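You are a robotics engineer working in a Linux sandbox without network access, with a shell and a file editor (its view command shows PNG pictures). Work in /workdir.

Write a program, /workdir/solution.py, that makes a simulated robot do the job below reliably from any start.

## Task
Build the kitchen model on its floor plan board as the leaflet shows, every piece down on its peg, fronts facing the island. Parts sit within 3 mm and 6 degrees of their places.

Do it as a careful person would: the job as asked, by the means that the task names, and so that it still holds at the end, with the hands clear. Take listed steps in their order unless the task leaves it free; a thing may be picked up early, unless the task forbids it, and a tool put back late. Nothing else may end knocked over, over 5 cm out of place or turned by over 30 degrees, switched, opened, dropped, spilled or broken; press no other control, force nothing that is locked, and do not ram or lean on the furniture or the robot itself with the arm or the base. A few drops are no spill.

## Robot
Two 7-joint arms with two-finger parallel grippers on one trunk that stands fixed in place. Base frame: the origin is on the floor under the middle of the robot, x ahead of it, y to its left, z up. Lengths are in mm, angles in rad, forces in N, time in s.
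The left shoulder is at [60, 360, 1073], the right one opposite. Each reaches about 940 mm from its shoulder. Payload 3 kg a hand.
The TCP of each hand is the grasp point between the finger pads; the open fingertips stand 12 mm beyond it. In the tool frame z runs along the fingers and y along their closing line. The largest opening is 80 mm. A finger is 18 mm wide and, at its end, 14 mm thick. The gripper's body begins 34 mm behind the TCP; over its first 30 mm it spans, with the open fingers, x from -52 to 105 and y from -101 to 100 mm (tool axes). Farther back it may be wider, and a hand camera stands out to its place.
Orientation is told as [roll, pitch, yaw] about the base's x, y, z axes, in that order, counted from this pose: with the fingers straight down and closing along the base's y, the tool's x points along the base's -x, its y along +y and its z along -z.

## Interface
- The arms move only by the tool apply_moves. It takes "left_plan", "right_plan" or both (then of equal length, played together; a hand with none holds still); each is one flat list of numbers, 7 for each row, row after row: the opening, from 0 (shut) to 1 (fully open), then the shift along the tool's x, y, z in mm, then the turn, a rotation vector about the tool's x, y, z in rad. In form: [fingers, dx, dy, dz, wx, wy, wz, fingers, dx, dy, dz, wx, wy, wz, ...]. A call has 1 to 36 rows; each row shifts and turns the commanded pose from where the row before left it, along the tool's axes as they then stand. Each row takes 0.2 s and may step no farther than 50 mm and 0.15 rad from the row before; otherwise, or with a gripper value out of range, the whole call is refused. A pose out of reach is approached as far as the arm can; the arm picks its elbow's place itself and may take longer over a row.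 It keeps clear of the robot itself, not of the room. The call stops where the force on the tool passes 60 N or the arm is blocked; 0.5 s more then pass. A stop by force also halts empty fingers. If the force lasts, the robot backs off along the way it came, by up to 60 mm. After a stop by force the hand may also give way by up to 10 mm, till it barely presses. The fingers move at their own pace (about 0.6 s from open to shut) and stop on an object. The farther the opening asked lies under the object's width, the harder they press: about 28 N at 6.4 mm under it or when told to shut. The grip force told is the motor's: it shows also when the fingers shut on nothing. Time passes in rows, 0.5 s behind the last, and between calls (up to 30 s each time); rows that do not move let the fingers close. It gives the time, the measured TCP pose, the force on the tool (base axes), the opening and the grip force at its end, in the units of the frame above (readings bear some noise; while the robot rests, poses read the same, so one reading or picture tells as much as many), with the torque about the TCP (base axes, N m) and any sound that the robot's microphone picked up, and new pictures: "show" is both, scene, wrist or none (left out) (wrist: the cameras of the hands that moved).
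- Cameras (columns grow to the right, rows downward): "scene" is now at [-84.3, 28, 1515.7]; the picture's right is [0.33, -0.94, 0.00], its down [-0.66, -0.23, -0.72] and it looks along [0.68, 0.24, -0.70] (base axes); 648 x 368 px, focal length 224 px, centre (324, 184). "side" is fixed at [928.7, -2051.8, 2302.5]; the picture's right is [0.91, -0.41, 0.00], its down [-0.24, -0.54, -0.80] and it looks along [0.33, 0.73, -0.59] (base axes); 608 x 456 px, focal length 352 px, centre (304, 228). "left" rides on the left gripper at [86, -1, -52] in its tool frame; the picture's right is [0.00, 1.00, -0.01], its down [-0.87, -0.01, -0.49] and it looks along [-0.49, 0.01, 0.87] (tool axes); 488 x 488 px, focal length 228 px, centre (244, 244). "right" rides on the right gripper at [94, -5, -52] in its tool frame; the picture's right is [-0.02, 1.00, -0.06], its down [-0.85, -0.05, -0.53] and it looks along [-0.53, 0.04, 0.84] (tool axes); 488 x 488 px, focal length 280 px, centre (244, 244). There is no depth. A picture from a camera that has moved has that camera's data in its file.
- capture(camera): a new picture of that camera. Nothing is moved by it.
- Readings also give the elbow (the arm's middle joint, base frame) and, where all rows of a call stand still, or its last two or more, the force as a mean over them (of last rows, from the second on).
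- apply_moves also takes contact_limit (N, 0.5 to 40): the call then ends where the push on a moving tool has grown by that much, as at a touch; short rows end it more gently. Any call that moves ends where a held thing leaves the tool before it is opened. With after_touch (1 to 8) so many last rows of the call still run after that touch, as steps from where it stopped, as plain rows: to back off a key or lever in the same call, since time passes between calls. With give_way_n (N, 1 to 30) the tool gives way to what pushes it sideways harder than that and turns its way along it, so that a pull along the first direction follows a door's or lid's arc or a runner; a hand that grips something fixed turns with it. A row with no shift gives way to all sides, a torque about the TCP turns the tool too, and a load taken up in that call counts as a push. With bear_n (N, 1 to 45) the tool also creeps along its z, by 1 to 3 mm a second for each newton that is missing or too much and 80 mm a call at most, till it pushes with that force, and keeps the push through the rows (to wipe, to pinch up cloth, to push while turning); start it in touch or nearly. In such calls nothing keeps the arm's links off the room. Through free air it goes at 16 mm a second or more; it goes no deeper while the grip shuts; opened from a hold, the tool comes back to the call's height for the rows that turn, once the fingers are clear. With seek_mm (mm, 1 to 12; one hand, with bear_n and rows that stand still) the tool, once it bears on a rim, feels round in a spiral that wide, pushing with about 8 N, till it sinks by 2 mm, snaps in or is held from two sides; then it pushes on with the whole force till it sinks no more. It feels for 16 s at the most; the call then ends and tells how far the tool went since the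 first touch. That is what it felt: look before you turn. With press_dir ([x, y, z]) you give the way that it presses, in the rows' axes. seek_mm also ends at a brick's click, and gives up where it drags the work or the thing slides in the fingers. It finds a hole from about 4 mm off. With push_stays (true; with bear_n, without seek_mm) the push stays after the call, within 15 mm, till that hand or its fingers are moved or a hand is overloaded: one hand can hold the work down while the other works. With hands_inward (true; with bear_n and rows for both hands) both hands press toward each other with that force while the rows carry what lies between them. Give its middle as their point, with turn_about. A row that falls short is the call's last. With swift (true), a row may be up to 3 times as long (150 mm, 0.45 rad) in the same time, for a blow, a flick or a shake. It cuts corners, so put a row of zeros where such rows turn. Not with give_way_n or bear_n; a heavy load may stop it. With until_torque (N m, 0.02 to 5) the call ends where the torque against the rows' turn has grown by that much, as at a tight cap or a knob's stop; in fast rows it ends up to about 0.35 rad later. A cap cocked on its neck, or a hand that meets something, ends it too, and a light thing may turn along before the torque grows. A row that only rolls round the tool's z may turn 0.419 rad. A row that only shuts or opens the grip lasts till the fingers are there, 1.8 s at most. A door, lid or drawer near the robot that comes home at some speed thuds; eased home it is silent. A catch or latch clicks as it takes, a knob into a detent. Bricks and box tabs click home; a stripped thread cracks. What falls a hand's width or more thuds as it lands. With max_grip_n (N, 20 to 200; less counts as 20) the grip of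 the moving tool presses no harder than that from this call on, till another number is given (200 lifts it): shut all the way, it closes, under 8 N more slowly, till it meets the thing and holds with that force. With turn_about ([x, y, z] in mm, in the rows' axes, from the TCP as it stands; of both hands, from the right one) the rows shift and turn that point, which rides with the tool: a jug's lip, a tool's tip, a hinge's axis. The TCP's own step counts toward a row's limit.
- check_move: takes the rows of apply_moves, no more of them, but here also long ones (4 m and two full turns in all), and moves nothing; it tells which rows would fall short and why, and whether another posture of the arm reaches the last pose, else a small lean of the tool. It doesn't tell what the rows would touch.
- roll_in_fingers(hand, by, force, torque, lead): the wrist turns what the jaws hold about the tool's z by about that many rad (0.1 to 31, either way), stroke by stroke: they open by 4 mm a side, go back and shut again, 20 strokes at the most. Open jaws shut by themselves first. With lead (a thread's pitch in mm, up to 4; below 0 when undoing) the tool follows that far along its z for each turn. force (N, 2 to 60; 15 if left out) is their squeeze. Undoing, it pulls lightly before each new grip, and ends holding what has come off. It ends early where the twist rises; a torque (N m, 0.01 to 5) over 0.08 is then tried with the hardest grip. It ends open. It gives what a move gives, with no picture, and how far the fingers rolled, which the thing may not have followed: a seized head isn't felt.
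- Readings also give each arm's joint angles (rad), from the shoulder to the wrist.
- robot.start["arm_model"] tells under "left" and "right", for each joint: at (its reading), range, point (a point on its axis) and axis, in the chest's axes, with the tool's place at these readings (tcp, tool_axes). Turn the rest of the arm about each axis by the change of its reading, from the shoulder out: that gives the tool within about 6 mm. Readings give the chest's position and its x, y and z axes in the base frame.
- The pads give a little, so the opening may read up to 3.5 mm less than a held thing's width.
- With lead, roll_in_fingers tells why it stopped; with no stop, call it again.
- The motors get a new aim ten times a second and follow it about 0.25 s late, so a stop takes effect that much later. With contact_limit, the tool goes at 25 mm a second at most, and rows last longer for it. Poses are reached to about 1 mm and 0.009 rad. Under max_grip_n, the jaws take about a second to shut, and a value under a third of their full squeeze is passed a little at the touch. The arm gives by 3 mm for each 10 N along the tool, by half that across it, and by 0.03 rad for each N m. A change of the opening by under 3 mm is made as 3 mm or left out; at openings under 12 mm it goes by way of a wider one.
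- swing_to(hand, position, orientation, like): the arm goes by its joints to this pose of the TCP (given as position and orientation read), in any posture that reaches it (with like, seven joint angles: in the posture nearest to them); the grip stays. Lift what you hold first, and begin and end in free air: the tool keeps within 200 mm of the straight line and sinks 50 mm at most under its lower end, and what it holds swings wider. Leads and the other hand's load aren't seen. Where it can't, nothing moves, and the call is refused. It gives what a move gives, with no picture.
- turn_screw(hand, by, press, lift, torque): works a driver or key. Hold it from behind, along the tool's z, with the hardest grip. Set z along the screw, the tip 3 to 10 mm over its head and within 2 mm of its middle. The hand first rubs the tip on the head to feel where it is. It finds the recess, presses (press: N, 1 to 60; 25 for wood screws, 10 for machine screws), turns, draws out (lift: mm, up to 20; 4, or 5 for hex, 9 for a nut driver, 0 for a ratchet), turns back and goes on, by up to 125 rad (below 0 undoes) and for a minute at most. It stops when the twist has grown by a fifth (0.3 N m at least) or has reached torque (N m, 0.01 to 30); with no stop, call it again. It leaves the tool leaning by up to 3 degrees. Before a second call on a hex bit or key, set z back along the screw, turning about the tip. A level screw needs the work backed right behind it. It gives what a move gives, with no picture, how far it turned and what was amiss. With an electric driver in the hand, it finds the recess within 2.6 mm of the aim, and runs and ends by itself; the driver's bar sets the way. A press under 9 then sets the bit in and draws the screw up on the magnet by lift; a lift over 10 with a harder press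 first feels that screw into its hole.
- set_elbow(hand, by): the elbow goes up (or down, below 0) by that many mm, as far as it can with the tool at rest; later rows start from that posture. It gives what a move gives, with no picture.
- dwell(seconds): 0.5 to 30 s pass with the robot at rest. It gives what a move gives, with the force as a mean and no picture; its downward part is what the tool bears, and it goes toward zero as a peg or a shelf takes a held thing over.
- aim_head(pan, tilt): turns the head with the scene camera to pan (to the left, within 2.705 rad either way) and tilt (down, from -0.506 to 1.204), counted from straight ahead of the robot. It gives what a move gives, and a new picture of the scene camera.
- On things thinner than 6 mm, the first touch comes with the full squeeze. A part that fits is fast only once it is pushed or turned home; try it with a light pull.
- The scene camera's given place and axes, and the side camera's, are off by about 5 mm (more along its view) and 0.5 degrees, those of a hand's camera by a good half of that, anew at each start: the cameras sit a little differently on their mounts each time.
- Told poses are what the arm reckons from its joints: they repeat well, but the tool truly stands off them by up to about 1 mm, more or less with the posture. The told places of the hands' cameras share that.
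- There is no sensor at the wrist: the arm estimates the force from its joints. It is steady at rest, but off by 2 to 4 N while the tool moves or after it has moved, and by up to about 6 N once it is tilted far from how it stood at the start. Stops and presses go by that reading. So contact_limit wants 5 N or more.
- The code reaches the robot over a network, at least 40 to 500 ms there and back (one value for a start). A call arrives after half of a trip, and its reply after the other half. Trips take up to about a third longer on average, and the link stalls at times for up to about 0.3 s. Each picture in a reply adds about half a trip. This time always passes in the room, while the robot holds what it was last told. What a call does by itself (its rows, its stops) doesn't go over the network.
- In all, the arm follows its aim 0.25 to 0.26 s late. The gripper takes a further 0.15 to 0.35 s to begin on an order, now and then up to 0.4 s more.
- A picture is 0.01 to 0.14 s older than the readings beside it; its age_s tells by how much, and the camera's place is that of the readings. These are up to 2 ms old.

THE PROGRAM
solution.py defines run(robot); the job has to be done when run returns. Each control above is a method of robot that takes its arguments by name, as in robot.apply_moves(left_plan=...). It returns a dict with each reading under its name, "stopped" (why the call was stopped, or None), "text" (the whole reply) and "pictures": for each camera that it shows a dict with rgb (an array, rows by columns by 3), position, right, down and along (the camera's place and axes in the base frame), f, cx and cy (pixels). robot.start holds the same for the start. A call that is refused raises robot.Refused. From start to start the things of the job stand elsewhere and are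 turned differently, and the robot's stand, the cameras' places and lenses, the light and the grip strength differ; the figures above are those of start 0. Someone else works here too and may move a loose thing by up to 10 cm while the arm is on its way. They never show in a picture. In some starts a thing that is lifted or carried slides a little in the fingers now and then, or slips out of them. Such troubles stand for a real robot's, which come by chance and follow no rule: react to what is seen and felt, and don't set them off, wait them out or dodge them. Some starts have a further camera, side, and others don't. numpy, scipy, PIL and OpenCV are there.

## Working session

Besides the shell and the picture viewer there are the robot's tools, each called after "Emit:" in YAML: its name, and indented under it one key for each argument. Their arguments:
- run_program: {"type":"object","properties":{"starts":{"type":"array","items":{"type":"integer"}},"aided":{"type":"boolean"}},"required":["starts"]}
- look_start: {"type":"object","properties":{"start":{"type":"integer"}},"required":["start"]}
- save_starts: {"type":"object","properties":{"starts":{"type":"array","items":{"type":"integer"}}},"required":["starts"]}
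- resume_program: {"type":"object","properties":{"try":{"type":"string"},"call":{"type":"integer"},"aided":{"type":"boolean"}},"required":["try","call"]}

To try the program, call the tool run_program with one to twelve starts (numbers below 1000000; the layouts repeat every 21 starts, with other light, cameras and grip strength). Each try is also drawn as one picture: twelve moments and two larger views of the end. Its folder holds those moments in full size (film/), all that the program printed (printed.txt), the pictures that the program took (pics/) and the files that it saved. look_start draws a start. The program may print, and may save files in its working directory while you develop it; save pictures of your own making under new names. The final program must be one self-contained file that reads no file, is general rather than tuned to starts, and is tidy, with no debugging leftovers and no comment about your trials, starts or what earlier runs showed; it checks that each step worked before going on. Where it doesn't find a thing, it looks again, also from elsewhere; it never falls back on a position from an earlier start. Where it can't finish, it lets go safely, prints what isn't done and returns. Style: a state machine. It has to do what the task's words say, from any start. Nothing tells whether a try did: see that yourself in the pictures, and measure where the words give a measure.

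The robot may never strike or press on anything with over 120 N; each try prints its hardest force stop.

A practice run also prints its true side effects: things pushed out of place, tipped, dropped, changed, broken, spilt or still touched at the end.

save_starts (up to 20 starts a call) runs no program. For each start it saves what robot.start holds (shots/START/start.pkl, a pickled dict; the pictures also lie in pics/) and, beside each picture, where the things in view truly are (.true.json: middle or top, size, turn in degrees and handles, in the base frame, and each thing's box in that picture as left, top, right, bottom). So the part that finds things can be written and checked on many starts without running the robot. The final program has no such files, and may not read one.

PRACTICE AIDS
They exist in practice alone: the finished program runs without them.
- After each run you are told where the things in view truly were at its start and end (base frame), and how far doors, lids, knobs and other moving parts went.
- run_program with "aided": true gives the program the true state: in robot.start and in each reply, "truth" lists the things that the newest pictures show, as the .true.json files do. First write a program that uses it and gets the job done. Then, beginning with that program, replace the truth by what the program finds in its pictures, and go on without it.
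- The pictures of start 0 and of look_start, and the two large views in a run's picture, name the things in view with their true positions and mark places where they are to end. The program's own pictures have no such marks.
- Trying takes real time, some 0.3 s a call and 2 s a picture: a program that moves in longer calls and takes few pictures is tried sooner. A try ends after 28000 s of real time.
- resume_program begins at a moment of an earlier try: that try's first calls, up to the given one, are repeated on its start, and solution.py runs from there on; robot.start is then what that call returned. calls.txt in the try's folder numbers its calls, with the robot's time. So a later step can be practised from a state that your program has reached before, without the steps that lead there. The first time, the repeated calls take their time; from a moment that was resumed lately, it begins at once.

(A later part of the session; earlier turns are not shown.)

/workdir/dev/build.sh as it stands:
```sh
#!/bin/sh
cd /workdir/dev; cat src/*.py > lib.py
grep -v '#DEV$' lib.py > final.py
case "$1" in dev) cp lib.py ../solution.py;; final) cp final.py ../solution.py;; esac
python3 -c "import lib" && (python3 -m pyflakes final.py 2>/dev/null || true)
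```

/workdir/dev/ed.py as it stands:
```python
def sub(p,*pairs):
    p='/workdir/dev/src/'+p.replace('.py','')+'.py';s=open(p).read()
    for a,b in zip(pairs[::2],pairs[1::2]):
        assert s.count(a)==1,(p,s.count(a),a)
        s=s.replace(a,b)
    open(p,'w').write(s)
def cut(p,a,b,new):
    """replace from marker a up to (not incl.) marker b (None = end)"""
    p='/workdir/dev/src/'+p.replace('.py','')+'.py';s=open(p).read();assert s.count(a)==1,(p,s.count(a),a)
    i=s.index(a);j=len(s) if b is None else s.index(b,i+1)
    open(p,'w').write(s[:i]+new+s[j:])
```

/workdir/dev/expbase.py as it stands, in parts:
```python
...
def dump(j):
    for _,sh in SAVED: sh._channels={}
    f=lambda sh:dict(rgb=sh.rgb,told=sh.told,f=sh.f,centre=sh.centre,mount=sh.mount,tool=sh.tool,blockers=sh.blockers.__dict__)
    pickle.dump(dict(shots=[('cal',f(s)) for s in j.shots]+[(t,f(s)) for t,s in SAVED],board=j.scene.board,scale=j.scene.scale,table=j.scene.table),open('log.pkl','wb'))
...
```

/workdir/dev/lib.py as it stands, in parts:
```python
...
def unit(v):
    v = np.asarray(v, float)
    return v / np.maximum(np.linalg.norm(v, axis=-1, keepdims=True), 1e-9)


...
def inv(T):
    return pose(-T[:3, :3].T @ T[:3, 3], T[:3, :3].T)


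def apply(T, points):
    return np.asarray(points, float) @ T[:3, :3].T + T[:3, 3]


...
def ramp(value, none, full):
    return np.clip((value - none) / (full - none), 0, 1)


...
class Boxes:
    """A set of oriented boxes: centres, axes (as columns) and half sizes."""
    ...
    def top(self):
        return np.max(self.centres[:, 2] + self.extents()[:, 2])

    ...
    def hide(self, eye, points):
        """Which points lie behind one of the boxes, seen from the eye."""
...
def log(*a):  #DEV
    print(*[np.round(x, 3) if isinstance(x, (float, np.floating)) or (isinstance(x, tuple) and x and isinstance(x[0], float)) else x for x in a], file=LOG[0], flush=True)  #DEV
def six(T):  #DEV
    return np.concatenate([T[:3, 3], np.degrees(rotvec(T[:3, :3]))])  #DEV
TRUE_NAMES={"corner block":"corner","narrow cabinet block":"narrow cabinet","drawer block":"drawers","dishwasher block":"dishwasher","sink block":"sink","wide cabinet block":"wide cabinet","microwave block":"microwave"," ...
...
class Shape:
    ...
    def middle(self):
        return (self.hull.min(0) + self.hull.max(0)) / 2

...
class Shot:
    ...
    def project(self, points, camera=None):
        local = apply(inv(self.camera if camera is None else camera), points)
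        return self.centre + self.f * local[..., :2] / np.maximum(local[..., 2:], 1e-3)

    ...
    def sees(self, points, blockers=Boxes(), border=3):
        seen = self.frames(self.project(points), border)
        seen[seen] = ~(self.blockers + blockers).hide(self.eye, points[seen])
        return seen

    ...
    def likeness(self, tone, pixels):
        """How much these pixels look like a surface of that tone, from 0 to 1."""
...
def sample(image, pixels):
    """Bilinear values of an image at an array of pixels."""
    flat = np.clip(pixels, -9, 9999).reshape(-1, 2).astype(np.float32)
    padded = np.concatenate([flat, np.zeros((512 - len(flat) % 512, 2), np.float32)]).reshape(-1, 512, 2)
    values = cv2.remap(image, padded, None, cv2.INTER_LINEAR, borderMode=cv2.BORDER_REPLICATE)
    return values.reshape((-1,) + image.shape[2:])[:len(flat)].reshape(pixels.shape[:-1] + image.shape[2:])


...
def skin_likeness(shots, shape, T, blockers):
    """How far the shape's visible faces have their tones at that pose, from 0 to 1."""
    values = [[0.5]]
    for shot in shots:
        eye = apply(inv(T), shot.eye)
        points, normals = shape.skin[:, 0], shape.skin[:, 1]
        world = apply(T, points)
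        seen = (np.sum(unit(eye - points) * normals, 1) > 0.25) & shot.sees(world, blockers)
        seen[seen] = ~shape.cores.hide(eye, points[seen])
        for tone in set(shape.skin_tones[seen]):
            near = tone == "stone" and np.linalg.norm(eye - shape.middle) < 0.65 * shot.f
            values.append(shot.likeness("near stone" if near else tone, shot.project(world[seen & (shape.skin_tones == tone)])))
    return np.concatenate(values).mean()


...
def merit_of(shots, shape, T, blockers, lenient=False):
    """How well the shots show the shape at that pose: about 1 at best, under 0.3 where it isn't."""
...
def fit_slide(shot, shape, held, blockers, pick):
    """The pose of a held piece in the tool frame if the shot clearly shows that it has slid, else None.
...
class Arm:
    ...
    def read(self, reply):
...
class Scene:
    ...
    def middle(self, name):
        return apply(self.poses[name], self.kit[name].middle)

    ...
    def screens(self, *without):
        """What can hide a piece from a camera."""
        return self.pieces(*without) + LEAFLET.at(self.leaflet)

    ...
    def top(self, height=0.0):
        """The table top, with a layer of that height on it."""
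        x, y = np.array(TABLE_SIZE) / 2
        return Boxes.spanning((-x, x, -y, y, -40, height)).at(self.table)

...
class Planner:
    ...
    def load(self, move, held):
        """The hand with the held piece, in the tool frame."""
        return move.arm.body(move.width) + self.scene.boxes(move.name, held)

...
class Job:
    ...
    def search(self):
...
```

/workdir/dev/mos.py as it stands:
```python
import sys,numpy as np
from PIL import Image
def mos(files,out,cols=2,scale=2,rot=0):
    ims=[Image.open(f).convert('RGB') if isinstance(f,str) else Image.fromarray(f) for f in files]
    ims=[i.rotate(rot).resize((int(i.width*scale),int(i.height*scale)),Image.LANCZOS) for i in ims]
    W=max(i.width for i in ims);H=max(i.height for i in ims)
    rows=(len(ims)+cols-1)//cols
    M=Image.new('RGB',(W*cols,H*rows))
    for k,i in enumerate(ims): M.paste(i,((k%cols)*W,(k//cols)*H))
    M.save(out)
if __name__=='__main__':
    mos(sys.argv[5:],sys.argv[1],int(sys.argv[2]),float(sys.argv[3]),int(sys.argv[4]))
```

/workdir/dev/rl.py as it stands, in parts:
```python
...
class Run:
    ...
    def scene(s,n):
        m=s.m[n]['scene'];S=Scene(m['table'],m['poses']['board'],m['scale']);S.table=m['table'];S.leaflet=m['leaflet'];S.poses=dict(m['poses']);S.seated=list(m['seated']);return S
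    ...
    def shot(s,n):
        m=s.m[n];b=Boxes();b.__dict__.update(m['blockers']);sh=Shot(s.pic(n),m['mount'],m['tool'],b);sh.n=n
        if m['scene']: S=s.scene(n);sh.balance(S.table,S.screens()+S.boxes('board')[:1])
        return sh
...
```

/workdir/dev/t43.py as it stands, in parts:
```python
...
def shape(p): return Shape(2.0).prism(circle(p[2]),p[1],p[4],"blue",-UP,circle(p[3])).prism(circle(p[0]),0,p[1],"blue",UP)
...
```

View /tmp/o.png

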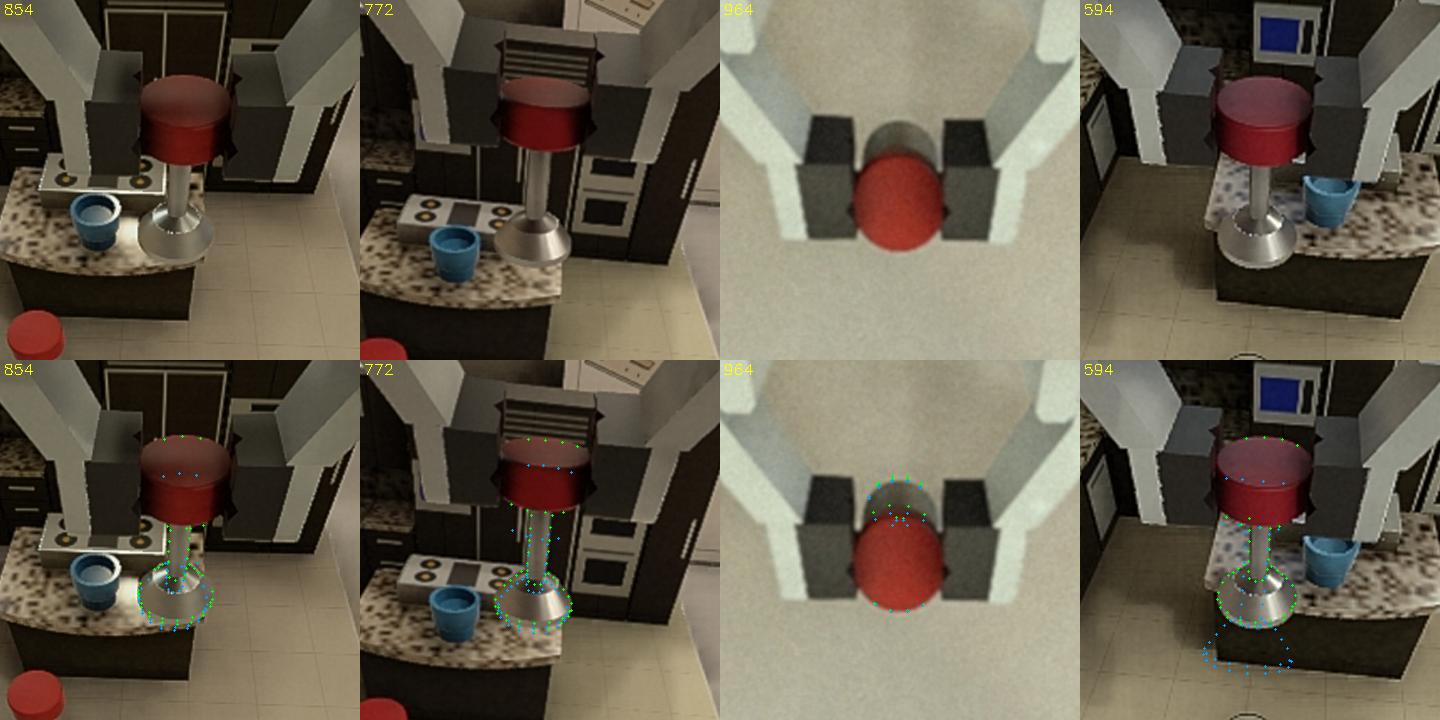

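```bash
cd /workdir/dev && sed -n 100,116p src/15_model.py; sed -n 1,135p src/50_grips.py
```

```text
SHAPES.update({
    "wall": Shape(4.0).prism(rectangle(98, 16), 0, TALL, "plain").prism(rectangle(98, 14, 0, -15), 68, TALL, "dark",
                                                                        (0, 1, 0)),
    "island": island_shape(), "slab": slab_shape(), "hob": hob_shape(),
    "bowl": Shape(2.0).prism(circle(7, sides=28), 0, 14.9, "blue", upper=circle(8.8, sides=28))
                      .hollowed(circle(7.2, sides=8), 14.9, UP, 1.0),
    "rest": Shape(4.0).prism(rectangle(104, 52), 0, 8.5, "wood").prism(rectangle(90, 6), 8.5, 27)})
SHAPES.update(dict.fromkeys(STOOLS, Shape().prism(circle(10), 0, 1.6, "steel", UP)
                            .prism(circle(10), 1.6, 8, "steel", -UP, circle(5)).prism(circle(2.4, sides=8), 8, 29, "steel")
                            .prism(circle(9.9), 29.2, 37.4, "red")))
BOARD, PADS = board_shape(), pads_shape()
TABLE = Shape(12.0).prism(rectangle(*TABLE_SIZE), -1, 0, "plain")
LEAFLET_PLACE = pose((70, -35, 0))
LEAFLET = Boxes.spanning((0, 160, -440, 0, 0, 325)).at(pose(R=rot([0, 0.52, 0])))
WALL_GAP = 29.0             # between the table's left edge and the room's wall
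BACKSTOP = TABLE_SIZE[1] / 2 + WALL_GAP
ROOM = Boxes.spanning(      # round the table: the room's wall, and the things on the other tables


# ---------------------------------------------------------------- grips

PAD = np.array([[x, z] for x in np.linspace(-8.5, 8.5, 18) for z in np.linspace(-5.5, 11.5, 18)])
FLIP = pose(R=rot_z(np.pi))
FINGER_PLAY = 7.0       # how much wider than a piece the fingers open at least


def grip_zones(name):
    """Pairs of opposite faces to hold a piece by: closing axis, span of the part between them, and a cost."""
    if name in CABINETS:
        half, height = CABINETS[name][0] / 2, CABINETS[name][1]
        return [(axis, (-half, half, -DEPTH / 2, DEPTH / 2, 0, height), 0) for axis in range(3)]
    if name in STOOLS:
        return [(0, (-10, 10, -12, 12, 24, 44), 0), (0, (-9.5, 9.5, -9.5, 9.5, -9, 11), 2)]
    return {"wall": [(1, (-49, 49, -22, 8, 68, TALL), 0), (1, (-49, 49, -8, 8, 0, 64), 0.3),
                     (2, (-49, 49, -22, -8, 68, TALL), 1)],
            "island": [(1, (-38, 38, -22, 22, 0, 43), 0), (0, (27.5, 38, -11, 11, 36.5, 43), 1),
                       (2, (-38, 38, -22, 22, 0, 43), 1)],
            "slab": [(0, (-17.5, 17.5, 8.5, 20.5, 10.5, 15), 0.5), (1, (-9, 9, 8.5, 20.5, 10.5, 15), 1),
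                     (1, (-9, 9, -28.5, 28.5, 1, 12), 0), (2, (-26, 26, -9, 6, 0, 10.5), 1)],
            "rest": [(1, (-52, 52, -26, 26, 0, 12), 0)],
            "hob": [(axis, (-25, 25, -12, 12, 0, 9), 0) for axis in range(3)],
            "bowl": [(0, (-9, 9, -11, 11, 1, 21), 0), (0, (-9, 9, -11, 11, -6, 14), 1)]}[name]


def turned_zones(name):
    """Each grip zone with its turn about the upright. At a pinch, a cabinet can be held across its corners."""
    zones = [(zone, np.eye(4)) for zone in grip_zones(name)]
    if name in CABINETS:
        width, height = CABINETS[name][:2]
        half = np.hypot(width, DEPTH) / 2
        zones += [((0, (-half, half, -9, 9, height - 24, height), 5), pose(R=rot_z(np.arctan2(side * DEPTH, width))))
                  for side in (-1, 1)]
    return zones


def zone_grips(axis, span):
    """Tool poses in the piece's frame that put the pads on a zone, and the share of the pad that bears."""
    plane = [i for i in range(3) if i != axis]
    low, high = span[plane].T
    spots = [[(a + b) / 2] + [end + way * inset for inset in (8, 20) if b - a > 2 * inset + 9
                              for end, way in ((a, 1), (b, -1))] for a, b in zip(low, high)]
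    for angle, spot in itertools.product(np.radians(np.arange(0, 360, 15)), itertools.product(*spots)):
        along = np.zeros(3)
        along[plane] = np.cos(angle), np.sin(angle)
        R = np.array([np.cross(np.eye(3)[axis], along), np.eye(3)[axis], along]).T
        sideways, ahead = R[plane, 0], R[plane, 2]
        beyond = 8.5 * np.abs(ahead) + 9 * np.abs(sideways) + 1 - np.where(ahead > 0, high - spot, spot - low)
        tcp = span.mean(1)
        tcp[plane] = spot - 3.5 * ahead - np.sign(ahead) * np.maximum(beyond, 0) * (
            np.abs(ahead) > np.where(high - low > (high - low).min(), 0.75, 0.45))
        pad = tcp[plane] + PAD @ [sideways, ahead]
        yield pose(tcp, R), np.all((pad > low) & (pad < high), 1).mean()


def hand_costs(arm, tools, gap, obstacles, floor):
    """How awkward each tool pose is for the arm; infinite where the hand has no room."""
    body, obstacles = arm.body(gap), obstacles + arm.other_arm.grown(10)
    hands = body.at_each(tools)
    gaps = hands.gaps(obstacles, 14.0).min(1, initial=14.0).reshape(-1, len(body))
    heights = (hands.centres[:, 2] - hands.extents()[:, 2] - floor).reshape(-1, len(body))
    fingers, rest = gaps[:, :4].min(1), np.minimum(gaps, heights)[:, 4:].min(1)
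    rest = np.minimum(rest, arm.wrist_boxes(tools).gaps(obstacles, 14.0).min(1, initial=14.0))
    span = arm.span(tools)
    costs = (2.0 * np.arccos(np.clip(-tools[:, 2, 2], -1, 1)) + np.interp(fingers, (1, 2.5, 8), (3, 1.1, 0))
             + (14 - rest) / 8 + 0.12 * arm.twist(tools) ** 2 + ramp(np.minimum(span - SPAN[0], SPAN[1] - span), 20, 0))
    clear = (fingers > 0.8) & (rest > 3.5) & (heights.min(1) > 0.5)
    return np.where(clear & (tools[:, 2, 2] < -0.25) & arm.reaches(tools), costs, np.inf)


class Grips:
    """The ways to hold one piece."""

    def __init__(self, name, shape, scale):
        self.shape, self.in_row = shape, name in CABINETS
        turns, scale = (turns_alike(name), scale) if name in ORDER else (1, 1)
        self.alike = np.array([pose(R=rot_z(2 * np.pi * i / turns)) for i in range(turns)])
        rows = []
        for (axis, span, cost), turn in turned_zones(name):
            span = np.reshape(span, (3, 2)) * scale
            width = np.ptp(span[axis])
            if width < FULL_GAP - 12:
                poses, bearing = map(np.array, zip(*zone_grips(axis, span)))
                rows += [(turn @ T @ flip, width, cost + 1.5 * (1 - share / bearing.max())) for flip in (np.eye(4), FLIP)
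                         for T, share in zip(poses, bearing) if share > 0.25 * bearing.max()]
        self.poses, self.widths, self.costs = map(np.array, zip(*rows))
        self.by_corners = np.abs(self.poses[:, :3, 1]).max(1) < 0.99
        self.fitting = {}

    def fit(self, arm, down):
        """Which grips leave the hand clear of the piece itself, also as it leaves it against the way down."""
        key = arm.hand, *np.round(down * 2)
        if key not in self.fitting:
            boxes = Boxes.union(self.shape.boxes.at(pose(depth * unit(key[1:]))) for depth in (0, 20, 45))
            fits = np.zeros(len(self.poses), bool)
            for width in set(self.widths):
                pick, body = self.widths == width, arm.body(width + 6)
                gaps = body.at_each(self.poses[pick]).gaps(boxes, 4.0).min(1).reshape(-1, len(body))
                fits[pick] = (gaps[:, :4].min(1) > 0.3) & (gaps[:, 4:].min(1) > 3)
            self.fitting[key] = fits
        return self.fitting[key]

    def pad_room(self, tools, width, obstacles):
        """How far the shut pads stay from pinching the neighbours in a row of cabinets too."""
        gaps = hand_boxes(width - 4)[:2].at_each(tools).gaps(obstacles if self.in_row else Boxes(), 4.0)
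        return gaps.min(1, initial=4.0).reshape(-1, 2).min(1)

    def rate(self, arm, places, obstacles, floor, among=True):
        """The cost of each grip (infinite where the arm can't) and its tool pose, for the piece at each place.

        The places differ only by a turn about the upright.
        """
        tools = np.asarray(places)[:, None, None] @ (self.alike[:, None] @ self.poses)
        fits = np.array([self.fit(arm, -T[2, :3]) for T in places[0] @ self.alike])
        usable = fits & among & (tools[..., 2, 2] < -0.45) & (np.abs(tools[..., 2, 1]) < 0.72)
        usable[usable] = arm.reaches(tools[usable]) & arm.reaches(shifted(tools[usable], 50 * UP))
        costs = np.full(usable.shape, np.inf)
        middle = apply(places[0], self.shape.middle)
        for width in set(self.widths[usable.any((0, 1))]):
            pick = usable & (self.widths == width)
            chosen = tools[pick]
            lever = np.sum(np.cross(middle - chosen[:, :3, 3], UP) * chosen[:, :3, 1], 1)
            blind = obstacles.hide(middle + 5 * UP, (chosen @ arm.lens)[:, :3, 3])
            costs[pick] = (hand_costs(arm, chosen, width + FINGER_PLAY, obstacles, floor) + np.abs(lever) / 15 + 1.5 * blind
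                           + np.interp(self.pad_room(chosen, width, obstacles), (0.2, 3), (3, 0), np.inf))
        best = np.arange(len(places))[:, None], costs.argmin(1), np.arange(len(self.poses))
        return costs[best] + self.costs, tools[best]

    def rate_tilted(self, arm, T, tilt, obstacles, floor):
        """The same for a hand that leans sideways and tips the piece towards itself.

        It also gives the share of the tilt that the closing fingers bring about before the hand moves.
        """
```

```bash
cd /workdir/dev && sed -n '/^class Shot/,/^def agreement/p' src/20_edges.py | head -175; grep -n "^TONES" -A14 src/*.py | cut -d- -f3- | head -20; sed -n '/^class Shape/,$p' src/10_shapes.py | sed -n '1,75p'; sed -n '/^def hand_screen/,/^def /p' src/10_shapes.py
```

```text
class Shot:
    """A picture of a hand camera. `mount` is that camera's calibration, shared by all its shots."""

    def __init__(self, picture, mount, tool, blockers):
        self.rgb, self.mount, self.tool, self.blockers = np.asarray(picture["rgb"]), mount, tool, blockers
        u, _, v = np.linalg.svd(np.array([picture["right"], picture["down"], picture["along"]], float).T)
        self.told = pose(picture["position"], u @ v)
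        self.f, self.centre = picture["f"], np.array([picture["cx"] - 0.5, picture["cy"] - 0.5])
        self.white = np.percentile(self.rgb[::8, ::8], 60, axis=(0, 1))
        self._channels, self._likeness = {}, {}

    @property
    def camera(self):
        return self.told @ pose(self.mount[:3], rot(self.mount[3:6]))

    @property
    def eye(self):
        return self.camera[:3, 3]

    def unscreened(self):
        """The same shot, for looking at the hand itself."""
        shot = copy.copy(self)
        shot.blockers = Boxes()
        return shot

    def project(self, points, camera=None):
        local = apply(inv(self.camera if camera is None else camera), points)
        return self.centre + self.f * local[..., :2] / np.maximum(local[..., 2:], 1e-3)

    def rays(self, pixels):
        local = (np.asarray(pixels, float) - self.centre) / self.f
        return np.concatenate([local, np.ones_like(local[..., :1])], -1) @ self.camera[:3, :3].T

    def on_plane(self, pixels, height):
        rays = self.rays(pixels)
        return self.eye + rays * (height - self.eye[2]) / np.minimum(rays[..., 2:], -1e-3)

    def frames(self, pixels, border=3):
        return np.all((pixels > border) & (pixels < np.array(self.rgb.shape[1::-1]) - 1 - border), -1)

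    def sees(self, points, blockers=Boxes(), border=3):
        seen = self.frames(self.project(points), border)
        seen[seen] = ~(self.blockers + blockers).hide(self.eye, points[seen])
        return seen

    def channel(self, name, pixels):
        """The colour, brightness, woodiness or redness at these pixels."""
        if name == "colour":
            return np.float32(sample(self.rgb, pixels))
        step = np.float32(0.01 if name == "grey" else 0.0002)
        if name not in self._channels:
            r, g, b = cv2.split(cv2.GaussianBlur(self.rgb / np.float32(self.white), (0, 0), 0.6))
            image = self.rgb.mean(2) if name == "grey" else (r - b) / (r + b + 0.2) if name == "wood" else r - g
            self._channels[name] = np.int16(image / step)
        return step * sample(self._channels[name], pixels)

    def balance(self, table, blockers):
        """Takes the table's colour in this picture for white."""
        x, y = np.array(TABLE_SIZE) / 2
        pixels = np.mgrid[4:self.rgb.shape[1]:8, 4:self.rgb.shape[0]:8].reshape(2, -1).T
        points = self.on_plane(pixels, table[2, 3])
        seen = np.all(np.abs(apply(inv(table), points)[:, :2]) < [x, y], 1) & self.sees(points, blockers)
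        if seen.sum() > 100:
            self.white = np.percentile(self.rgb[pixels[seen, 1], pixels[seen, 0]], 62, axis=0)
            self._channels, self._likeness = {}, {}
        return self

    def likeness(self, tone, pixels):
        """How much these pixels look like a surface of that tone, from 0 to 1."""
        if tone not in self._likeness:
            r, g, b = cv2.split(cv2.GaussianBlur(np.float32(self.rgb / self.white), (0, 0), 0.7))
            grey, red = (r + g + b) / 3, ramp((r - g) / (r + g + 0.2), 0.2, 0.3)
            if tone == "stone":
                image = speckle(grey)
            elif tone == "near stone":
                image = np.maximum(speckle(grey), cv2.resize(speckle(cv2.pyrDown(grey)), grey.shape[::-1]))
            elif tone == "wood":
                image = ramp((r - b) / (r + b + 0.2), 0.08, 0.16) * ramp(r, 0.3, 0.45) * (1 - red)
            elif tone == "red":
                image = red
            elif tone == "blue":
                image = ramp((b - r) / (r + b + 0.2), 0.1, 0.22)
            else:
                image = ramp(grey, 0.65, 0.42) if tone == "dark" else ramp(grey, 0.35, 0.55)
            self._likeness[tone] = np.uint8(255 * image + 0.5)
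        return sample(self._likeness[tone], pixels) / np.float32(255)

    def free_of(self, boxes):
        """A mask of the pixels that show neither the hand nor one of the boxes."""
        mask = np.pad(np.ones(np.array(self.rgb.shape[:2]) - 6, np.uint8), 3)
        corners = (self.blockers + boxes).corners()
        ahead = apply(inv(self.camera), corners)[..., 2].max(1) > 5
        for outline in np.clip(self.project(corners[ahead]), -2e4, 2e4):
            cv2.fillConvexPoly(mask, cv2.convexHull(np.int32(np.round(outline))), 0)
        return mask


def sample(image, pixels):
    """Bilinear values of an image at an array of pixels."""
    flat = np.clip(pixels, -9, 9999).reshape(-1, 2).astype(np.float32)
    padded = np.concatenate([flat, np.zeros((512 - len(flat) % 512, 2), np.float32)]).reshape(-1, 512, 2)
    values = cv2.remap(image, padded, None, cv2.INTER_LINEAR, borderMode=cv2.BORDER_REPLICATE)
    return values.reshape((-1,) + image.shape[2:])[:len(flat)].reshape(pixels.shape[:-1] + image.shape[2:])


def speckle(grey):
    """How speckled a picture is at each pixel, from 0 to 1."""
    grain = np.sqrt(np.abs(cv2.cornerMinEigenVal(np.log(grey + 0.25), 5)))
    return ramp(cv2.GaussianBlur(grain, (0, 0), 1.5), 0.018, 0.04)


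def edge_response(shot, tone, pixels, normals, offsets):
    """How much the picture looks like the edge of that tone at each offset along the outward normals.

    The offsets step by half a pixel. A response over 1 is a clear edge.
    """
    wide = np.concatenate([offsets[0] + np.arange(-4, 0) / 2, offsets, offsets[-1] + np.arange(1, 5) / 2])
    sideways = (np.arange(-4, 5.0) if tone == "stone" else np.arange(-1, 2.0))[:, None, None, None] * (normals[:, None, ::-1] * [1, -1])
    name = {"dark": "grey", "line": "grey", "wood": "wood", "red": "red"}.get(tone, "colour")
    lines = shot.channel(name, pixels[:, None] + wide[:, None] * normals[:, None] + sideways)
    if tone == "stone":
        busy = np.linalg.norm(lines[:, :, 2:] - lines[:, :, :-2], axis=3).mean(0)
        return (busy[:, 3:-3] - 1.5 * busy[:, 6:]) / (0.04 * lines.mean((0, 2, 3))[:, None] + 2)
    profile = lines.mean(0)
    step = profile[:, 5:-3] - profile[:, 3:-5]
    if tone == "line":
        sides = np.minimum(profile[:, 7:-1], profile[:, 1:-7]) * 0.5 + (profile[:, 7:-1] + profile[:, 1:-7]) * 0.25
        return (sides - profile[:, 4:-4]) / (0.06 * profile.mean(1, keepdims=True) + 2)
    if tone == "dark":
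        inside = ndimage.uniform_filter1d(profile[:, :-8], 3, axis=1)
        return step / (0.08 * profile.max(1, keepdims=True) + 4) * (inside < 0.72 * profile[:, 8:] + 0.1 * step)
    if name == "colour":
        return np.linalg.norm(step, axis=2) / (0.04 * profile.mean((1, 2))[:, None] + 4)
    return -step / 0.035


def find_edges(shot, tone, pixels, normals, reach):
    """Offsets along the normals of the best edges within reach, and which were found at all."""
    offsets = np.arange(-np.ceil(reach * 2) - 1, np.ceil(reach * 2) + 2) / 2
    response = edge_response(shot, tone, pixels, normals, offsets)
    before, here, after = response[:, :-2], response[:, 1:-1], response[:, 2:]
    peaks = (here >= before) & (here > after) & (here > 1)
    merit = peaks * np.sqrt(np.abs(here)) * np.exp(-0.5 * (offsets[1:-1] / reach) ** 2)
    best = np.arange(len(pixels)), merit.argmax(1)
    bend = np.minimum(before[best] - 2 * here[best] + after[best], -1e-6)
    return offsets[1:-1][best[1]] + np.clip(0.25 * (before[best] - after[best]) / bend, -0.25, 0.25), peaks[best]


def outline_in(shot, shape, T, blockers):
    """The shape's visible edge samples in a shot: own points, tones, pixels and outward normals."""
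    eye = apply(inv(T), shot.eye)
    points, tangents, inwards, tones = shape.outline(eye)
    world = apply(T, points)
    seen = shot.sees(world, blockers, 4)
    seen[seen] = ~shape.cores.hide(eye, points[seen])
    points, tones, world = points[seen], tones[seen], world[seen]
    pixels, ahead, inside = shot.project(
        np.array([world, world + tangents[seen] @ T[:3, :3].T, world + inwards[seen] @ T[:3, :3].T]))
    normals = unit((ahead - pixels)[:, ::-1] * [1, -1])
    normals[np.sum(normals * (inside - pixels), 1) > 0] *= -1
    return points, tones, pixels, normals


class Match:
    """The edges of a shape that were found in one shot."""

    def __init__(self, shot, shape, T, blockers, reach):
        points, tones, pixels, normals = outline_in(shot, shape, T, blockers)
        offsets, found = np.zeros(len(points)), np.zeros(len(points), bool)
        for tone in set(tones):
            pick = tones == tone
            offsets[pick], found[pick] = find_edges(shot, tone, pixels[pick], normals[pick], reach)
        self.shot, self.expected = shot, len(points)
        self.points, self.normals, self.offsets = points[found], normals[found], offsets[found]
        self.targets = np.sum(pixels * normals, 1)[found] + self.offsets
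class Shape:
    """A rigid thing: edges, skin and marks to find it by, and boxes to keep clear of."""

    def __init__(self, spacing=3.0):
        self.spacing = spacing
        self.boxes, self.cores = Boxes(), Boxes()
        self.samples = np.zeros((0, 6, 3))      # point, tangent, two face normals, two ways into those faces
        self.tones = np.zeros(0, "U5")
        self.skin, self.skin_tones = np.zeros((0, 2, 3)), np.zeros(0, "U5")     # point and normal
        self.marks = None                       # points of a printed face, its normal, and which points are light
        self.hollows = np.zeros((0, 4, 3))      # a point on a hollow's rim, one on its wall, and their normals
        self.key = None                         # the box and tone of its most telling part
        self.hull = np.zeros((0, 3))

    @property
    def middle(self):
        return (self.hull.min(0) + self.hull.max(0)) / 2

    @property
    def size(self):
        return np.ptp(self.hull, axis=0)

    def scaled(self, factor):
        other = copy.copy(self)
        other.boxes, other.cores, other.hull = self.boxes.scaled(factor), self.cores.scaled(factor), self.hull * factor
        other.samples, other.skin = self.samples.copy(), self.skin.copy()
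        other.samples[:, 0] *= factor
        other.skin[:, 0] *= factor
        other.hollows = self.hollows * [[factor], [factor], [1], [1]]
        other.marks = self.marks and (self.marks[0] * factor, *self.marks[1:])
        other.key = self.key and (self.key[0].scaled(factor), self.key[1])
        return other

    def bearing(self, parts):
        """A shape that also has the edges of these parts (shape, pose)."""
        whole = copy.copy(self)
        for shape, T in parts:
            samples = shape.samples @ T[:3, :3].T
            samples[:, 0] += T[:3, 3]
            whole.samples, whole.tones = np.concatenate([whole.samples, samples]), np.concatenate([whole.tones, shape.tones])
            whole.cores += shape.cores.at(T)
        return whole

    def resting(self, R, position):
        """The pose with that orientation whose lowest point is at the position's height, its middle above it."""
        offset = R @ self.middle
        offset[2] = (self.hull @ R[2]).min()
        return pose(position - offset, R)

    def edge(self, a, b, faces, tone):
        """Adds an edge between two faces (normal, middle); a face with a zero normal never counts."""
        faces = sorted(faces, key=lambda face: not face[0].any())
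        count = max(1, int(round(np.linalg.norm(b - a) / self.spacing)))
        tangent = unit(b - a)
        ways = [unit(middle - a - tangent * (tangent @ (middle - a))) for _, middle in faces]
        rows = [[a + (b - a) * (i + 0.5) / count, tangent, faces[0][0], faces[1][0], *ways] for i in range(count)]
        self.samples = np.concatenate([self.samples, rows])
        self.tones = np.concatenate([self.tones, [tone] * count])

    def cover(self, points, normal, tone):
        self.skin = np.concatenate([self.skin, [[point, normal] for point in points]])
        self.skin_tones = np.concatenate([self.skin_tones, [tone] * len(points)])

    def uncover(self, which):
        self.skin, self.skin_tones = self.skin[~which], self.skin_tones[~which]

    def prism(self, polygon, z0, z1, tone=None, joined=(0, 0, 0), upper=None):
        """Adds an upright convex prism. Its face towards `joined` lies against a part of another tone."""
        low, high = lifted(polygon, z0), lifted(polygon if upper is None else upper, z1)
        (x0, y0, _), (x1, y1, _) = np.minimum(low, high).min(0), np.maximum(low, high).max(0)
        box = Boxes.spanning((x0, x1, y0, y1, z0, z1))
        self.boxes += box
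        self.hull = np.concatenate([self.hull, low, high])
        inner = np.minimum(np.ptp(low, axis=0), np.ptp(high, axis=0)) / 2 * (1 if len(low) == 4 else 0.7)
        self.cores += Boxes(box.centres, box.axes, [inner[0] - 0.3, inner[1] - 0.3, (z1 - z0) / 2 - 0.1])
def hand_screen(gap):
    """What the gripper hides from its own camera."""
    return hand_boxes(gap)[:5].grown(2.5)
```

```bash
cd /workdir/dev && sed -n '/def prism/,/def outline/p' src/10_shapes.py | sed -n '10,32p'; cat > t47.py <<'E'
from rl import *
import lib,re,os
lib.LOG[0]=open('/dev/null','w')
def cases():
    if os.path.exists('data/stools.pkl'): return pickle.load(open('data/stools.pkl','rb'))
    out=[]
    for d in sorted(glob.glob('/workdir/runs/02[045]_*')):
        L=open(d+'/log.txt').read()
        for m in re.finditer(r'^move (\w+ stool) (?:(?!^move)[\s\S])*?== CARRY.*\n(?:(?!==).*\n)*?  pic (\d+).*\nheld',L,re.M): out.append((d.split('/')[-1],int(m.group(2)),m.group(1)))
    pickle.dump(out,open('data/stools.pkl','wb'));return out
if __name__=='__main__':
  for d,n,k in cases():
    R=Run(d);S=R.scene(n);sh=R.shot(n);T=S.poses[k];shape=S.kit[k]
    eye=apply(inv(T),sh.eye);p,nn=shape.skin[:,0],shape.skin[:,1];w=apply(T,p)
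    seen=(np.sum(unit(eye-p)*nn,1)>.25)&sh.sees(w,S.screens(k));seen[seen]=~shape.cores.hide(eye,p[seen])
    print(d[-2:],n,round(merit_of([sh],shape,T,S.screens(k)),2),[(t,int((seen&(shape.skin_tones==t)).sum()),round(float(sh.likeness(t,sh.project(w[seen&(shape.skin_tones==t)])).mean()),2)) for t in sorted(map(str,set(shape.skin_tones[seen])))],end=' | ')
E
python3 t47.py | sed "s/[(),']//g"
```

```text
        if not tone:
            return self
        quads = np.stack([low, np.roll(low, -1, 0), np.roll(high, -1, 0), high], 1)
        faces = []
        for corners in (*quads, low[::-1], high):
            normal = unit(np.cross(corners[1] - corners[0], corners[-1] - corners[0]))
            shown = normal @ joined < 0.9
            faces.append((normal * shown, corners.mean(0)))
            if shown and tone != "steel":
                self.cover(spread_over(corners, 3 * self.spacing), normal, tone)
        for i, (a, b, c, d) in enumerate(quads):
            self.edge(a, b, (faces[i], faces[-2]), tone)
            self.edge(d, c, (faces[i], faces[-1]), tone)
            self.edge(a, d, (faces[i], faces[(i - 1) % len(quads)]), tone)
        if tone not in ("plain", "steel") and self.key is None:
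            self.key = box, tone
        return self

    def printed(self, polygon, height, tone="line"):
        """Adds the rim of a patch, or a thin dark line around it, on a level face."""
        ring = lifted(polygon, height)
        for a, b in zip(ring, np.roll(ring, -1, 0)):
            self.edge(a, b, ((UP, ring.mean(0)), (0 * UP, ring.mean(0))), tone)Traceback (most recent call last):
  File "/workdir/dev/t47.py", line 12, in <module>
    for d,n,k in cases():
                 ~~~~~^^
  File "/workdir/dev/t47.py", line 10, in cases
    pickle.dump(out,open('data/stools.pkl','wb'));return out
                    ~~~~^^^^^^^^^^^^^^^^^^^^^^^^
FileNotFoundError: [Errno 2] No such file or directory: 'data/stools.pkl'
```

```bash
cd /workdir/dev && sed -i "s#data/stools.pkl#/tmp/stools.pkl#g" t47.py && python3 t47.py | sed "s/[(),']//g"
```

```text
42 697 0.14 [red 19 0.45] | 42 723 0.48 [red 19 0.98] | 44 641 0.52 [red 18 0.84] | 44 663 0.02 [red 18 0.32] | 45 621 0.04 [red 19 0.33] | 45 645 0.23 [red 19 0.49] | 46 746 0.37 [red 19 0.66] | 46 768 0.46 [red 19 0.72] | 47 1615 0.56 [red 4 1.0] | 47 1639 0.63 [red 21 0.93] | 72 1223 0.22 [red 21 0.52] | 72 1245 0.6 [red 21 1.0] | 73 645 0.7 [red 19 0.93] | 73 673 0.57 [red 19 0.85] | 74 796 0.23 [red 21 0.52] | 74 817 0.0 [red 21 0.21] | 75 684 0.12 [red 20 0.43] | 75 709 0.01 [red 20 0.31] | 76 863 0.44 [red 19 0.8] | 76 892 0.02 [red 18 0.31] | 77 1023 0.56 [red 21 1.0] | 77 1117 0.66 [red 21 1.0] | 77 1282 0.34 [red 21 0.62] | 77 1306 0.25 [red 21 0.52] | 78 932 0.63 [red 4 1.0] | 78 951 0.72 [red 4 1.0] | 78 974 0.61 [red 21 0.89] | 78 1010 0.69 [red 21 0.99] | 79 616 0.32 [red 19 0.57] | 79 638 0.4 [red 19 0.64] | 80 615 0.0 [red 19 0.21] | 80 638 0.49 [red 19 0.85] | 81 594 0.0 [red 21 0.29] | 81 670 0.46 [red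 15 1.0] | 81 713 0.0 [red 21 0.22] | 81 757 0.0 [red 21 0.27] | 82 653 0.48 [red 4 1.0] | 82 683 0.64 [red 19 1.0] | 83 833 0.23 [red 18 0.5] | 83 854 0.13 [red 18 0.42] | 83 904 0.14 [red 17 1.0] | 83 964 0.33 [red 15 1.0] | 83 1005 0.39 [red 15 1.0] | 83 1042 0.19 [red 19 0.44] | 84 666 0.39 [red 19 0.95] | 84 696 0.54 [red 19 1.0] | 85 721 0.18 [red 21 0.47] | 85 753 0.0 [red 21 0.19] | 86 674 0.51 [red 20 0.97] | 86 711 0.38 [red 15 1.0] | 86 750 0.4 [red 19 0.68] | 86 772 0.0 [red 19 0.22] | 86 819 0.25 [red 20 0.8] | 86 863 0.38 [red 15 1.0] | 86 902 0.34 [red 15 1.0] | 86 941 0.43 [red 19 0.72] | 87 488 0.23 [red 21 0.54] | 87 506 0.31 [red 21 0.59] | 87 681 0.09 [red 21 0.39] | 87 706 0.64 [red 21 0.92] | 88 318 0.63 [red 19 1.0] | 88 810 0.37 [red 19 0.62] | 88 840 0.24 [red 19 0.53] | 89 874 0.63 [red 4 1.0] | 89 899 0.53 [red 21 0.96] | 
```

```bash
cd /workdir/dev && cat > t48.py <<'E'
from t47 import *
ims=[];V=[]
for d,n,k in cases():
    R=Run(d);S=R.scene(n);sh=R.shot(n);T=S.poses[k];shape=S.kit[k]
    eye=apply(inv(T),sh.eye);p,nn=shape.skin[:,0],shape.skin[:,1];w=apply(T,p)
    seen=(np.sum(unit(eye-p)*nn,1)>.25)&sh.sees(w,S.screens(k));seen[seen]=~shape.cores.hide(eye,p[seen])
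    c=sample(sh.rgb,sh.project(w[seen]))/sh.white;r,g,b=c.T;v=(r-g)/(r+g+.2);top=nn[seen,2]>.5
    V.append((np.percentile(v,20),d[-2:],n,top.sum(),(~top).sum(),c[top].mean(0).round(2) if top.any() else 0,c[~top].mean(0).round(2) if (~top).any() else 0,sh.white))
for v in sorted(V,key=lambda v:v[0])[:8]: print(round(v[0],2),*v[1:])
print(np.round(sorted(v[0] for v in V),2))
E
python3 t48.py; grep -n "def circle" -A5 src/*.py | cut -d- -f3-; grep -n "def spread_over" -A12 src/*.py | cut -d- -f3-;  grep -n "def due" -A10 src/*.py | cut -d- -f3-
```

```text
0.12 81 713 17 4 [0.51 0.36 0.42] [0.5  0.1  0.14] [154. 144. 132.]
0.13 85 753 17 4 [0.6  0.41 0.48] [0.47 0.09 0.15] [207. 192. 174.]
0.15 86 772 15 4 [0.58 0.39 0.37] [0.46 0.08 0.08] [166. 153. 135.]
0.15 80 615 15 4 [0.57 0.38 0.45] [0.35 0.05 0.12] [184. 165. 134.]
0.15 74 817 17 4 [0.63 0.42 0.45] [0.6  0.16 0.08] [154. 149. 133.]
0.16 88 840 15 4 [0.47 0.28 0.27] [0.43 0.11 0.11] [158. 142. 143.]
0.16 45 645 15 4 [0.4  0.22 0.24] [0.36 0.08 0.09] [185. 174. 156.]
0.16 83 1042 15 4 [0.55 0.33 0.31] [0.51 0.12 0.1 ] [168.   155.22 130.  ]
[0.12 0.13 0.15 0.15 0.15 0.16 0.16 0.16 0.16 0.17 0.17 0.17 0.18 0.18 0.18 0.18 0.19 0.19 0.19 0.19 0.19 0.2  0.21 0.21 0.21 0.21 0.22 0.22 0.23 0.23 0.24 0.24 0.24 0.25 0.27 0.27 0.27 0.28 0.29
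 0.3  0.3  0.31 0.31 0.33 0.34 0.34 0.36 0.37 0.37 0.37 0.38 0.39 0.41 0.43 0.44 0.45 0.46 0.47 0.48 0.49 0.5  0.51 0.52 0.55 0.55]
src/10_shapes.py:9:def circle(radius, x=0.0, y=0.0, sides=16):
    angles = np.arange(sides) * 2 * np.pi / sides
    return radius * np.stack([np.cos(angles), np.sin(angles)], 1) + [x, y]


def lifted(polygon, height):
src/10_shapes.py:18:def spread_over(corners, step):
    """Points spread over a flat convex face."""
    if len(corners) > 4:
        middle = corners.mean(0)
        return np.concatenate([[middle], 0.7 * corners[::2] + 0.3 * middle, 0.4 * corners[1::2] + 0.6 * middle])
    a, b, c, d = corners
    across, upward = (max(1, round(np.linalg.norm(side) / step)) for side in (b - a, d - a))
    return np.array([(1 - v) * (a + u * (b - a)) + v * (d + u * (c - d))
                     for u in (np.arange(across) + 0.5) / across for v in (np.arange(upward) + 0.5) / upward])


class Shape:
    """A rigid thing: edges, skin and marks to find it by, and boxes to keep clear of."""
src/20_edges.py:182:    def due(self, lenient):
        """How many edges ought to show. Leniently, none is due before a background of its own tone."""
        tones, beyond = self.unseen
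        return self.expected - sum(np.sum(self.shot.likeness(tone, beyond[tones == tone]) > 0.5)
                                   for tone in ("dark", "stone") if lenient and tone in tones)

    def errors(self, T, camera=None):
        return np.sum(self.shot.project(apply(T, self.points), camera) * self.normals, 1) - self.targets


def robust_solve(errors, x, spread, width, rounds=3):
```

```bash
cd /workdir/dev && python3 - <<'E'
from ed import *
sub('20_edges','''            elif tone == "red":
                image = red
''','''            elif tone == "red":
                image = red
            elif tone == "near red":    # a stool's seat has a sheen in the hand
                image = np.maximum(red, ramp((r - 2 * g + np.minimum(g, b)) / (r + g + 0.2), 0.06, 0.12))
''','''            near = tone == "stone" and np''','''            near = tone in ("stone", "red") and np''','"near stone" if near else tone','"near " * int(near) + tone')
sub('10_shapes','''        inner = np.minimum(np.ptp(low, axis=0), np.ptp(high, axis=0)) / 2 * (1 if len(low) == 4 else 0.7)
        self.cores += Boxes(box.centres, box.axes, [inner[0] - 0.3, inner[1] - 0.3, (z1 - z0) / 2 - 0.1])
''','''        inner = np.minimum(np.ptp(low, axis=0), np.ptp(high, axis=0))[:2] / 2
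        for shares in [(1, 1)] if len(low) == 4 else [(0.7, 0.7)] + [(0.92, 0.42), (0.42, 0.92)] * (tone == "red"):
            self.cores += Boxes(box.centres, box.axes, [*(inner * shares - 0.3), (z1 - z0) / 2 - 0.1])
''')
E
sh build.sh; cat > t49.py <<'E'
"""all first in-hand pictures: python3 t49.py 0|1 [name part]"""
from rl import *
import lib,re,os
lib.LOG[0]=open('/dev/null','w')
out=[]
for d in sorted(glob.glob('/workdir/runs/02[045]_*'))[int(sys.argv[1])::2]:
    L=open(d+'/log.txt').read();R=Run(d.split('/')[-1])
    for part in L.split('\nmove ')[1:]:
        k=re.match(r'(.*?) (left|right) tool',part).group(1)
        m=re.search(r'  pic (\d+).*\n(?:(?!  pic).*\n)*?closed.*\n== CARRY.*\n(?:(?!==).*\n)*?  pic (\d+).*\nheld',part)
        if not m or 'SCOOP' in part[:m.end()] or (len(sys.argv)>2 and sys.argv[2] not in k): continue
        n0,n=int(m.group(1)),int(m.group(2));S=R.scene(n);sh=R.shot(n);held=inv(sh.tool)@S.poses[k]
        ts=[t for t in R.m[n]['truth'] if TRUE_NAMES.get(t['name'])==('stool' if 'stool' in k else k) and np.linalg.norm(t['centre']-S.middle(k))<45]
        r=fit_slide(sh,S.kit[k],held,S.screens(k),R.m[n0]['tool']);b,a,mv,now=fit_slide.last
        err=lambda h: np.append(sh.tool[:3,:3].T@(apply(sh.tool@h,S.kit[k].middle)-ts[0]['centre']),np.degrees(np.arccos(np.clip((sh.tool@h)[2,2],-1,1)))-ts[0]['tilt']) if ts else np.full(4,np.nan)
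        out.append(dict(run=d[-11:],n=n,k=k,b=b,a=a,mv=mv,slid=r is not None,d=six(now@inv(held))[[0,2,4]],e0=err(held),e1=err(now)))
pickle.dump(out,open('/tmp/held%s.pkl'%sys.argv[1],'wb'))
E
cat > t49s.py <<'E'
import pickle,numpy as np
np.set_printoptions(precision=1,suppress=True)
O=sum((pickle.load(open('/tmp/held%d.pkl'%i,'rb')) for i in (0,1)),[]);print(len(O),sum(o['slid'] for o in O))
sz=lambda e:np.hypot(np.hypot(e[0],e[2]),e[3]/3)
for o in sorted(O,key=lambda o:o['k']):
    e=o['e1'] if o['slid'] else o['e0']
    if sz(e)>2.6 or (np.isnan(e[0]) and o['slid']): print(o['run'][-2:],o['n'],o['k'],'%.2f %.2f'%(o['b'],o['a']),'SLID'*o['slid'],o['d'],o['e0'][[0,2,3]],o['e1'][[0,2,3]])
for k in sorted({o['k'] for o in O}): print(k,np.percentile([o['b'] for o in O if o['k']==k and not sz(o['e0'])>2],[0,10,50]).round(2).tolist(),end='; ')
print('\nreal',[(round(o['b'],2),round(o['a'],2),round(sz(o['e0']))) for o in O if sz(o['e0'])>3].__repr__().replace('np.float64',''))
E
export OMP_NUM_THREADS=1; (timeout 560 python3 t49.py 0 & timeout 560 python3 t49.py 1; wait); python3 t49s.py
```

```text
555 27
77 1042 bowl 0.00 0.35  [-1.   5.9  0. ] [-10.    1.2  23.8] [-11.    7.   23.8]
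77 1137 bowl 0.12 0.44  [1.9 5.6 0. ] [-8.6  1.  25.1] [-6.8  6.6 25.1]
74 891 bowl 0.49 0.49  [ 0.   0.1 -0. ] [ 2.8 -0.4 -6.2] [ 2.9 -0.2 -6.2]
74 931 bowl 0.53 0.57  [-1.3  0.5  0. ] [ 2.8 -0.9 -3.2] [ 1.4 -0.4 -3.2]
89 189 corner 0.73 0.82  [ 1.9 -0.9  0.7] [-3.3  0.3  0.2] [-1.2 -0.7  0.8]
47 219 drawers 0.42 0.72 SLID [-4.5 14.1  6.8] [  0.8 -12.6  -0.9] [-1.3  1.3  5.8]
42 392 fridge 0.77 0.90 SLID [0.3 0.  2. ] [0.5 1.4 0.2] [2.  2.5 2.1]
84 402 fridge 0.76 0.88 SLID [ 0.5 -0.8  2.4] [0.3 1.1 0.4] [2.5 1.5 2.7]
84 666 left stool 0.42 0.75 SLID [ 0.4 -1.7  0.4] [nan nan nan] [nan nan nan]
49 984 narrow cabinet 0.44 0.71 SLID [-0.8 -0.3 -7.9] [ 1.2  0.1 -0.9] [-1.6 -0.9  7. ]
83 904 right stool 0.11 0.60 SLID [-3.2  1.3 11.5] [nan nan nan] [nan nan nan]
83 964 right stool 0.51 0.70 SLID [-8.8  7.2 -3.6] [0.6 0.1 1.3] [-8.8  6.5  4.9]
86 819 right stool 0.34 0.70  [-0.7 -1.3  0.2] [3.1 0.7 0.9] [ 2.4 -0.6  0.7]
86 863 right stool 0.50 0.68 SLID [-7.9  6.5 -3.5] [ 0.7 -0.   1.2] [-7.8  5.6  4.7]
46 670 slab 0.44 0.75 SLID [-2.8  0.4  5.9] [0.4 0.9 0.3] [-0.6  2.6  5.8]
42 329 wall 0.85 0.87  [-0.1 -1.7  0.3] [0.6 2.8 0.2] [0.6 1.1 0.5]
bowl [0.2, 0.45, 0.59]; corner [0.68, 0.73, 0.81]; dishwasher [0.59, 0.66, 0.8]; drawers [0.6, 0.73, 0.82]; fridge [0.73, 0.78, 0.88]; hob [0.5, 0.7, 0.81]; island [0.76, 0.78, 0.85]; left stool [0.42, 0.55, 0.69]; microwave [0.76, 0.81, 0.87]; narrow cabinet [0.44, 0.73, 0.83]; oven [0.66, 0.81, 0.88]; pantry [0.77, 0.82, 0.87]; right stool [0.11, 0.5, 0.67]; sink [0.28, 0.71, 0.8]; slab [0.29, 0.51, 0.69]; wall [0.56, 0.74, 0.89]; wide cabinet [0.61, 0.7, 0.82]; 
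real [((0.27), (0.83), 15), ((0.0), (0.35), 13), ((0.12), (0.44), 12), ((0.73), (0.82), 3), ((0.19), (0.62), 4), ((0.42), (0.72), 13), ((0.38), (0.71), 7), ((0.11), (0.55), 4), ((0.25), (0.53), 3), ((0.36), (0.92), 21), ((0.49), (0.49), 4), ((0.53), (0.57), 3), ((0.55), (0.84), 3), ((0.47), (0.74), 21), ((0.34), (0.7), 3)]
```

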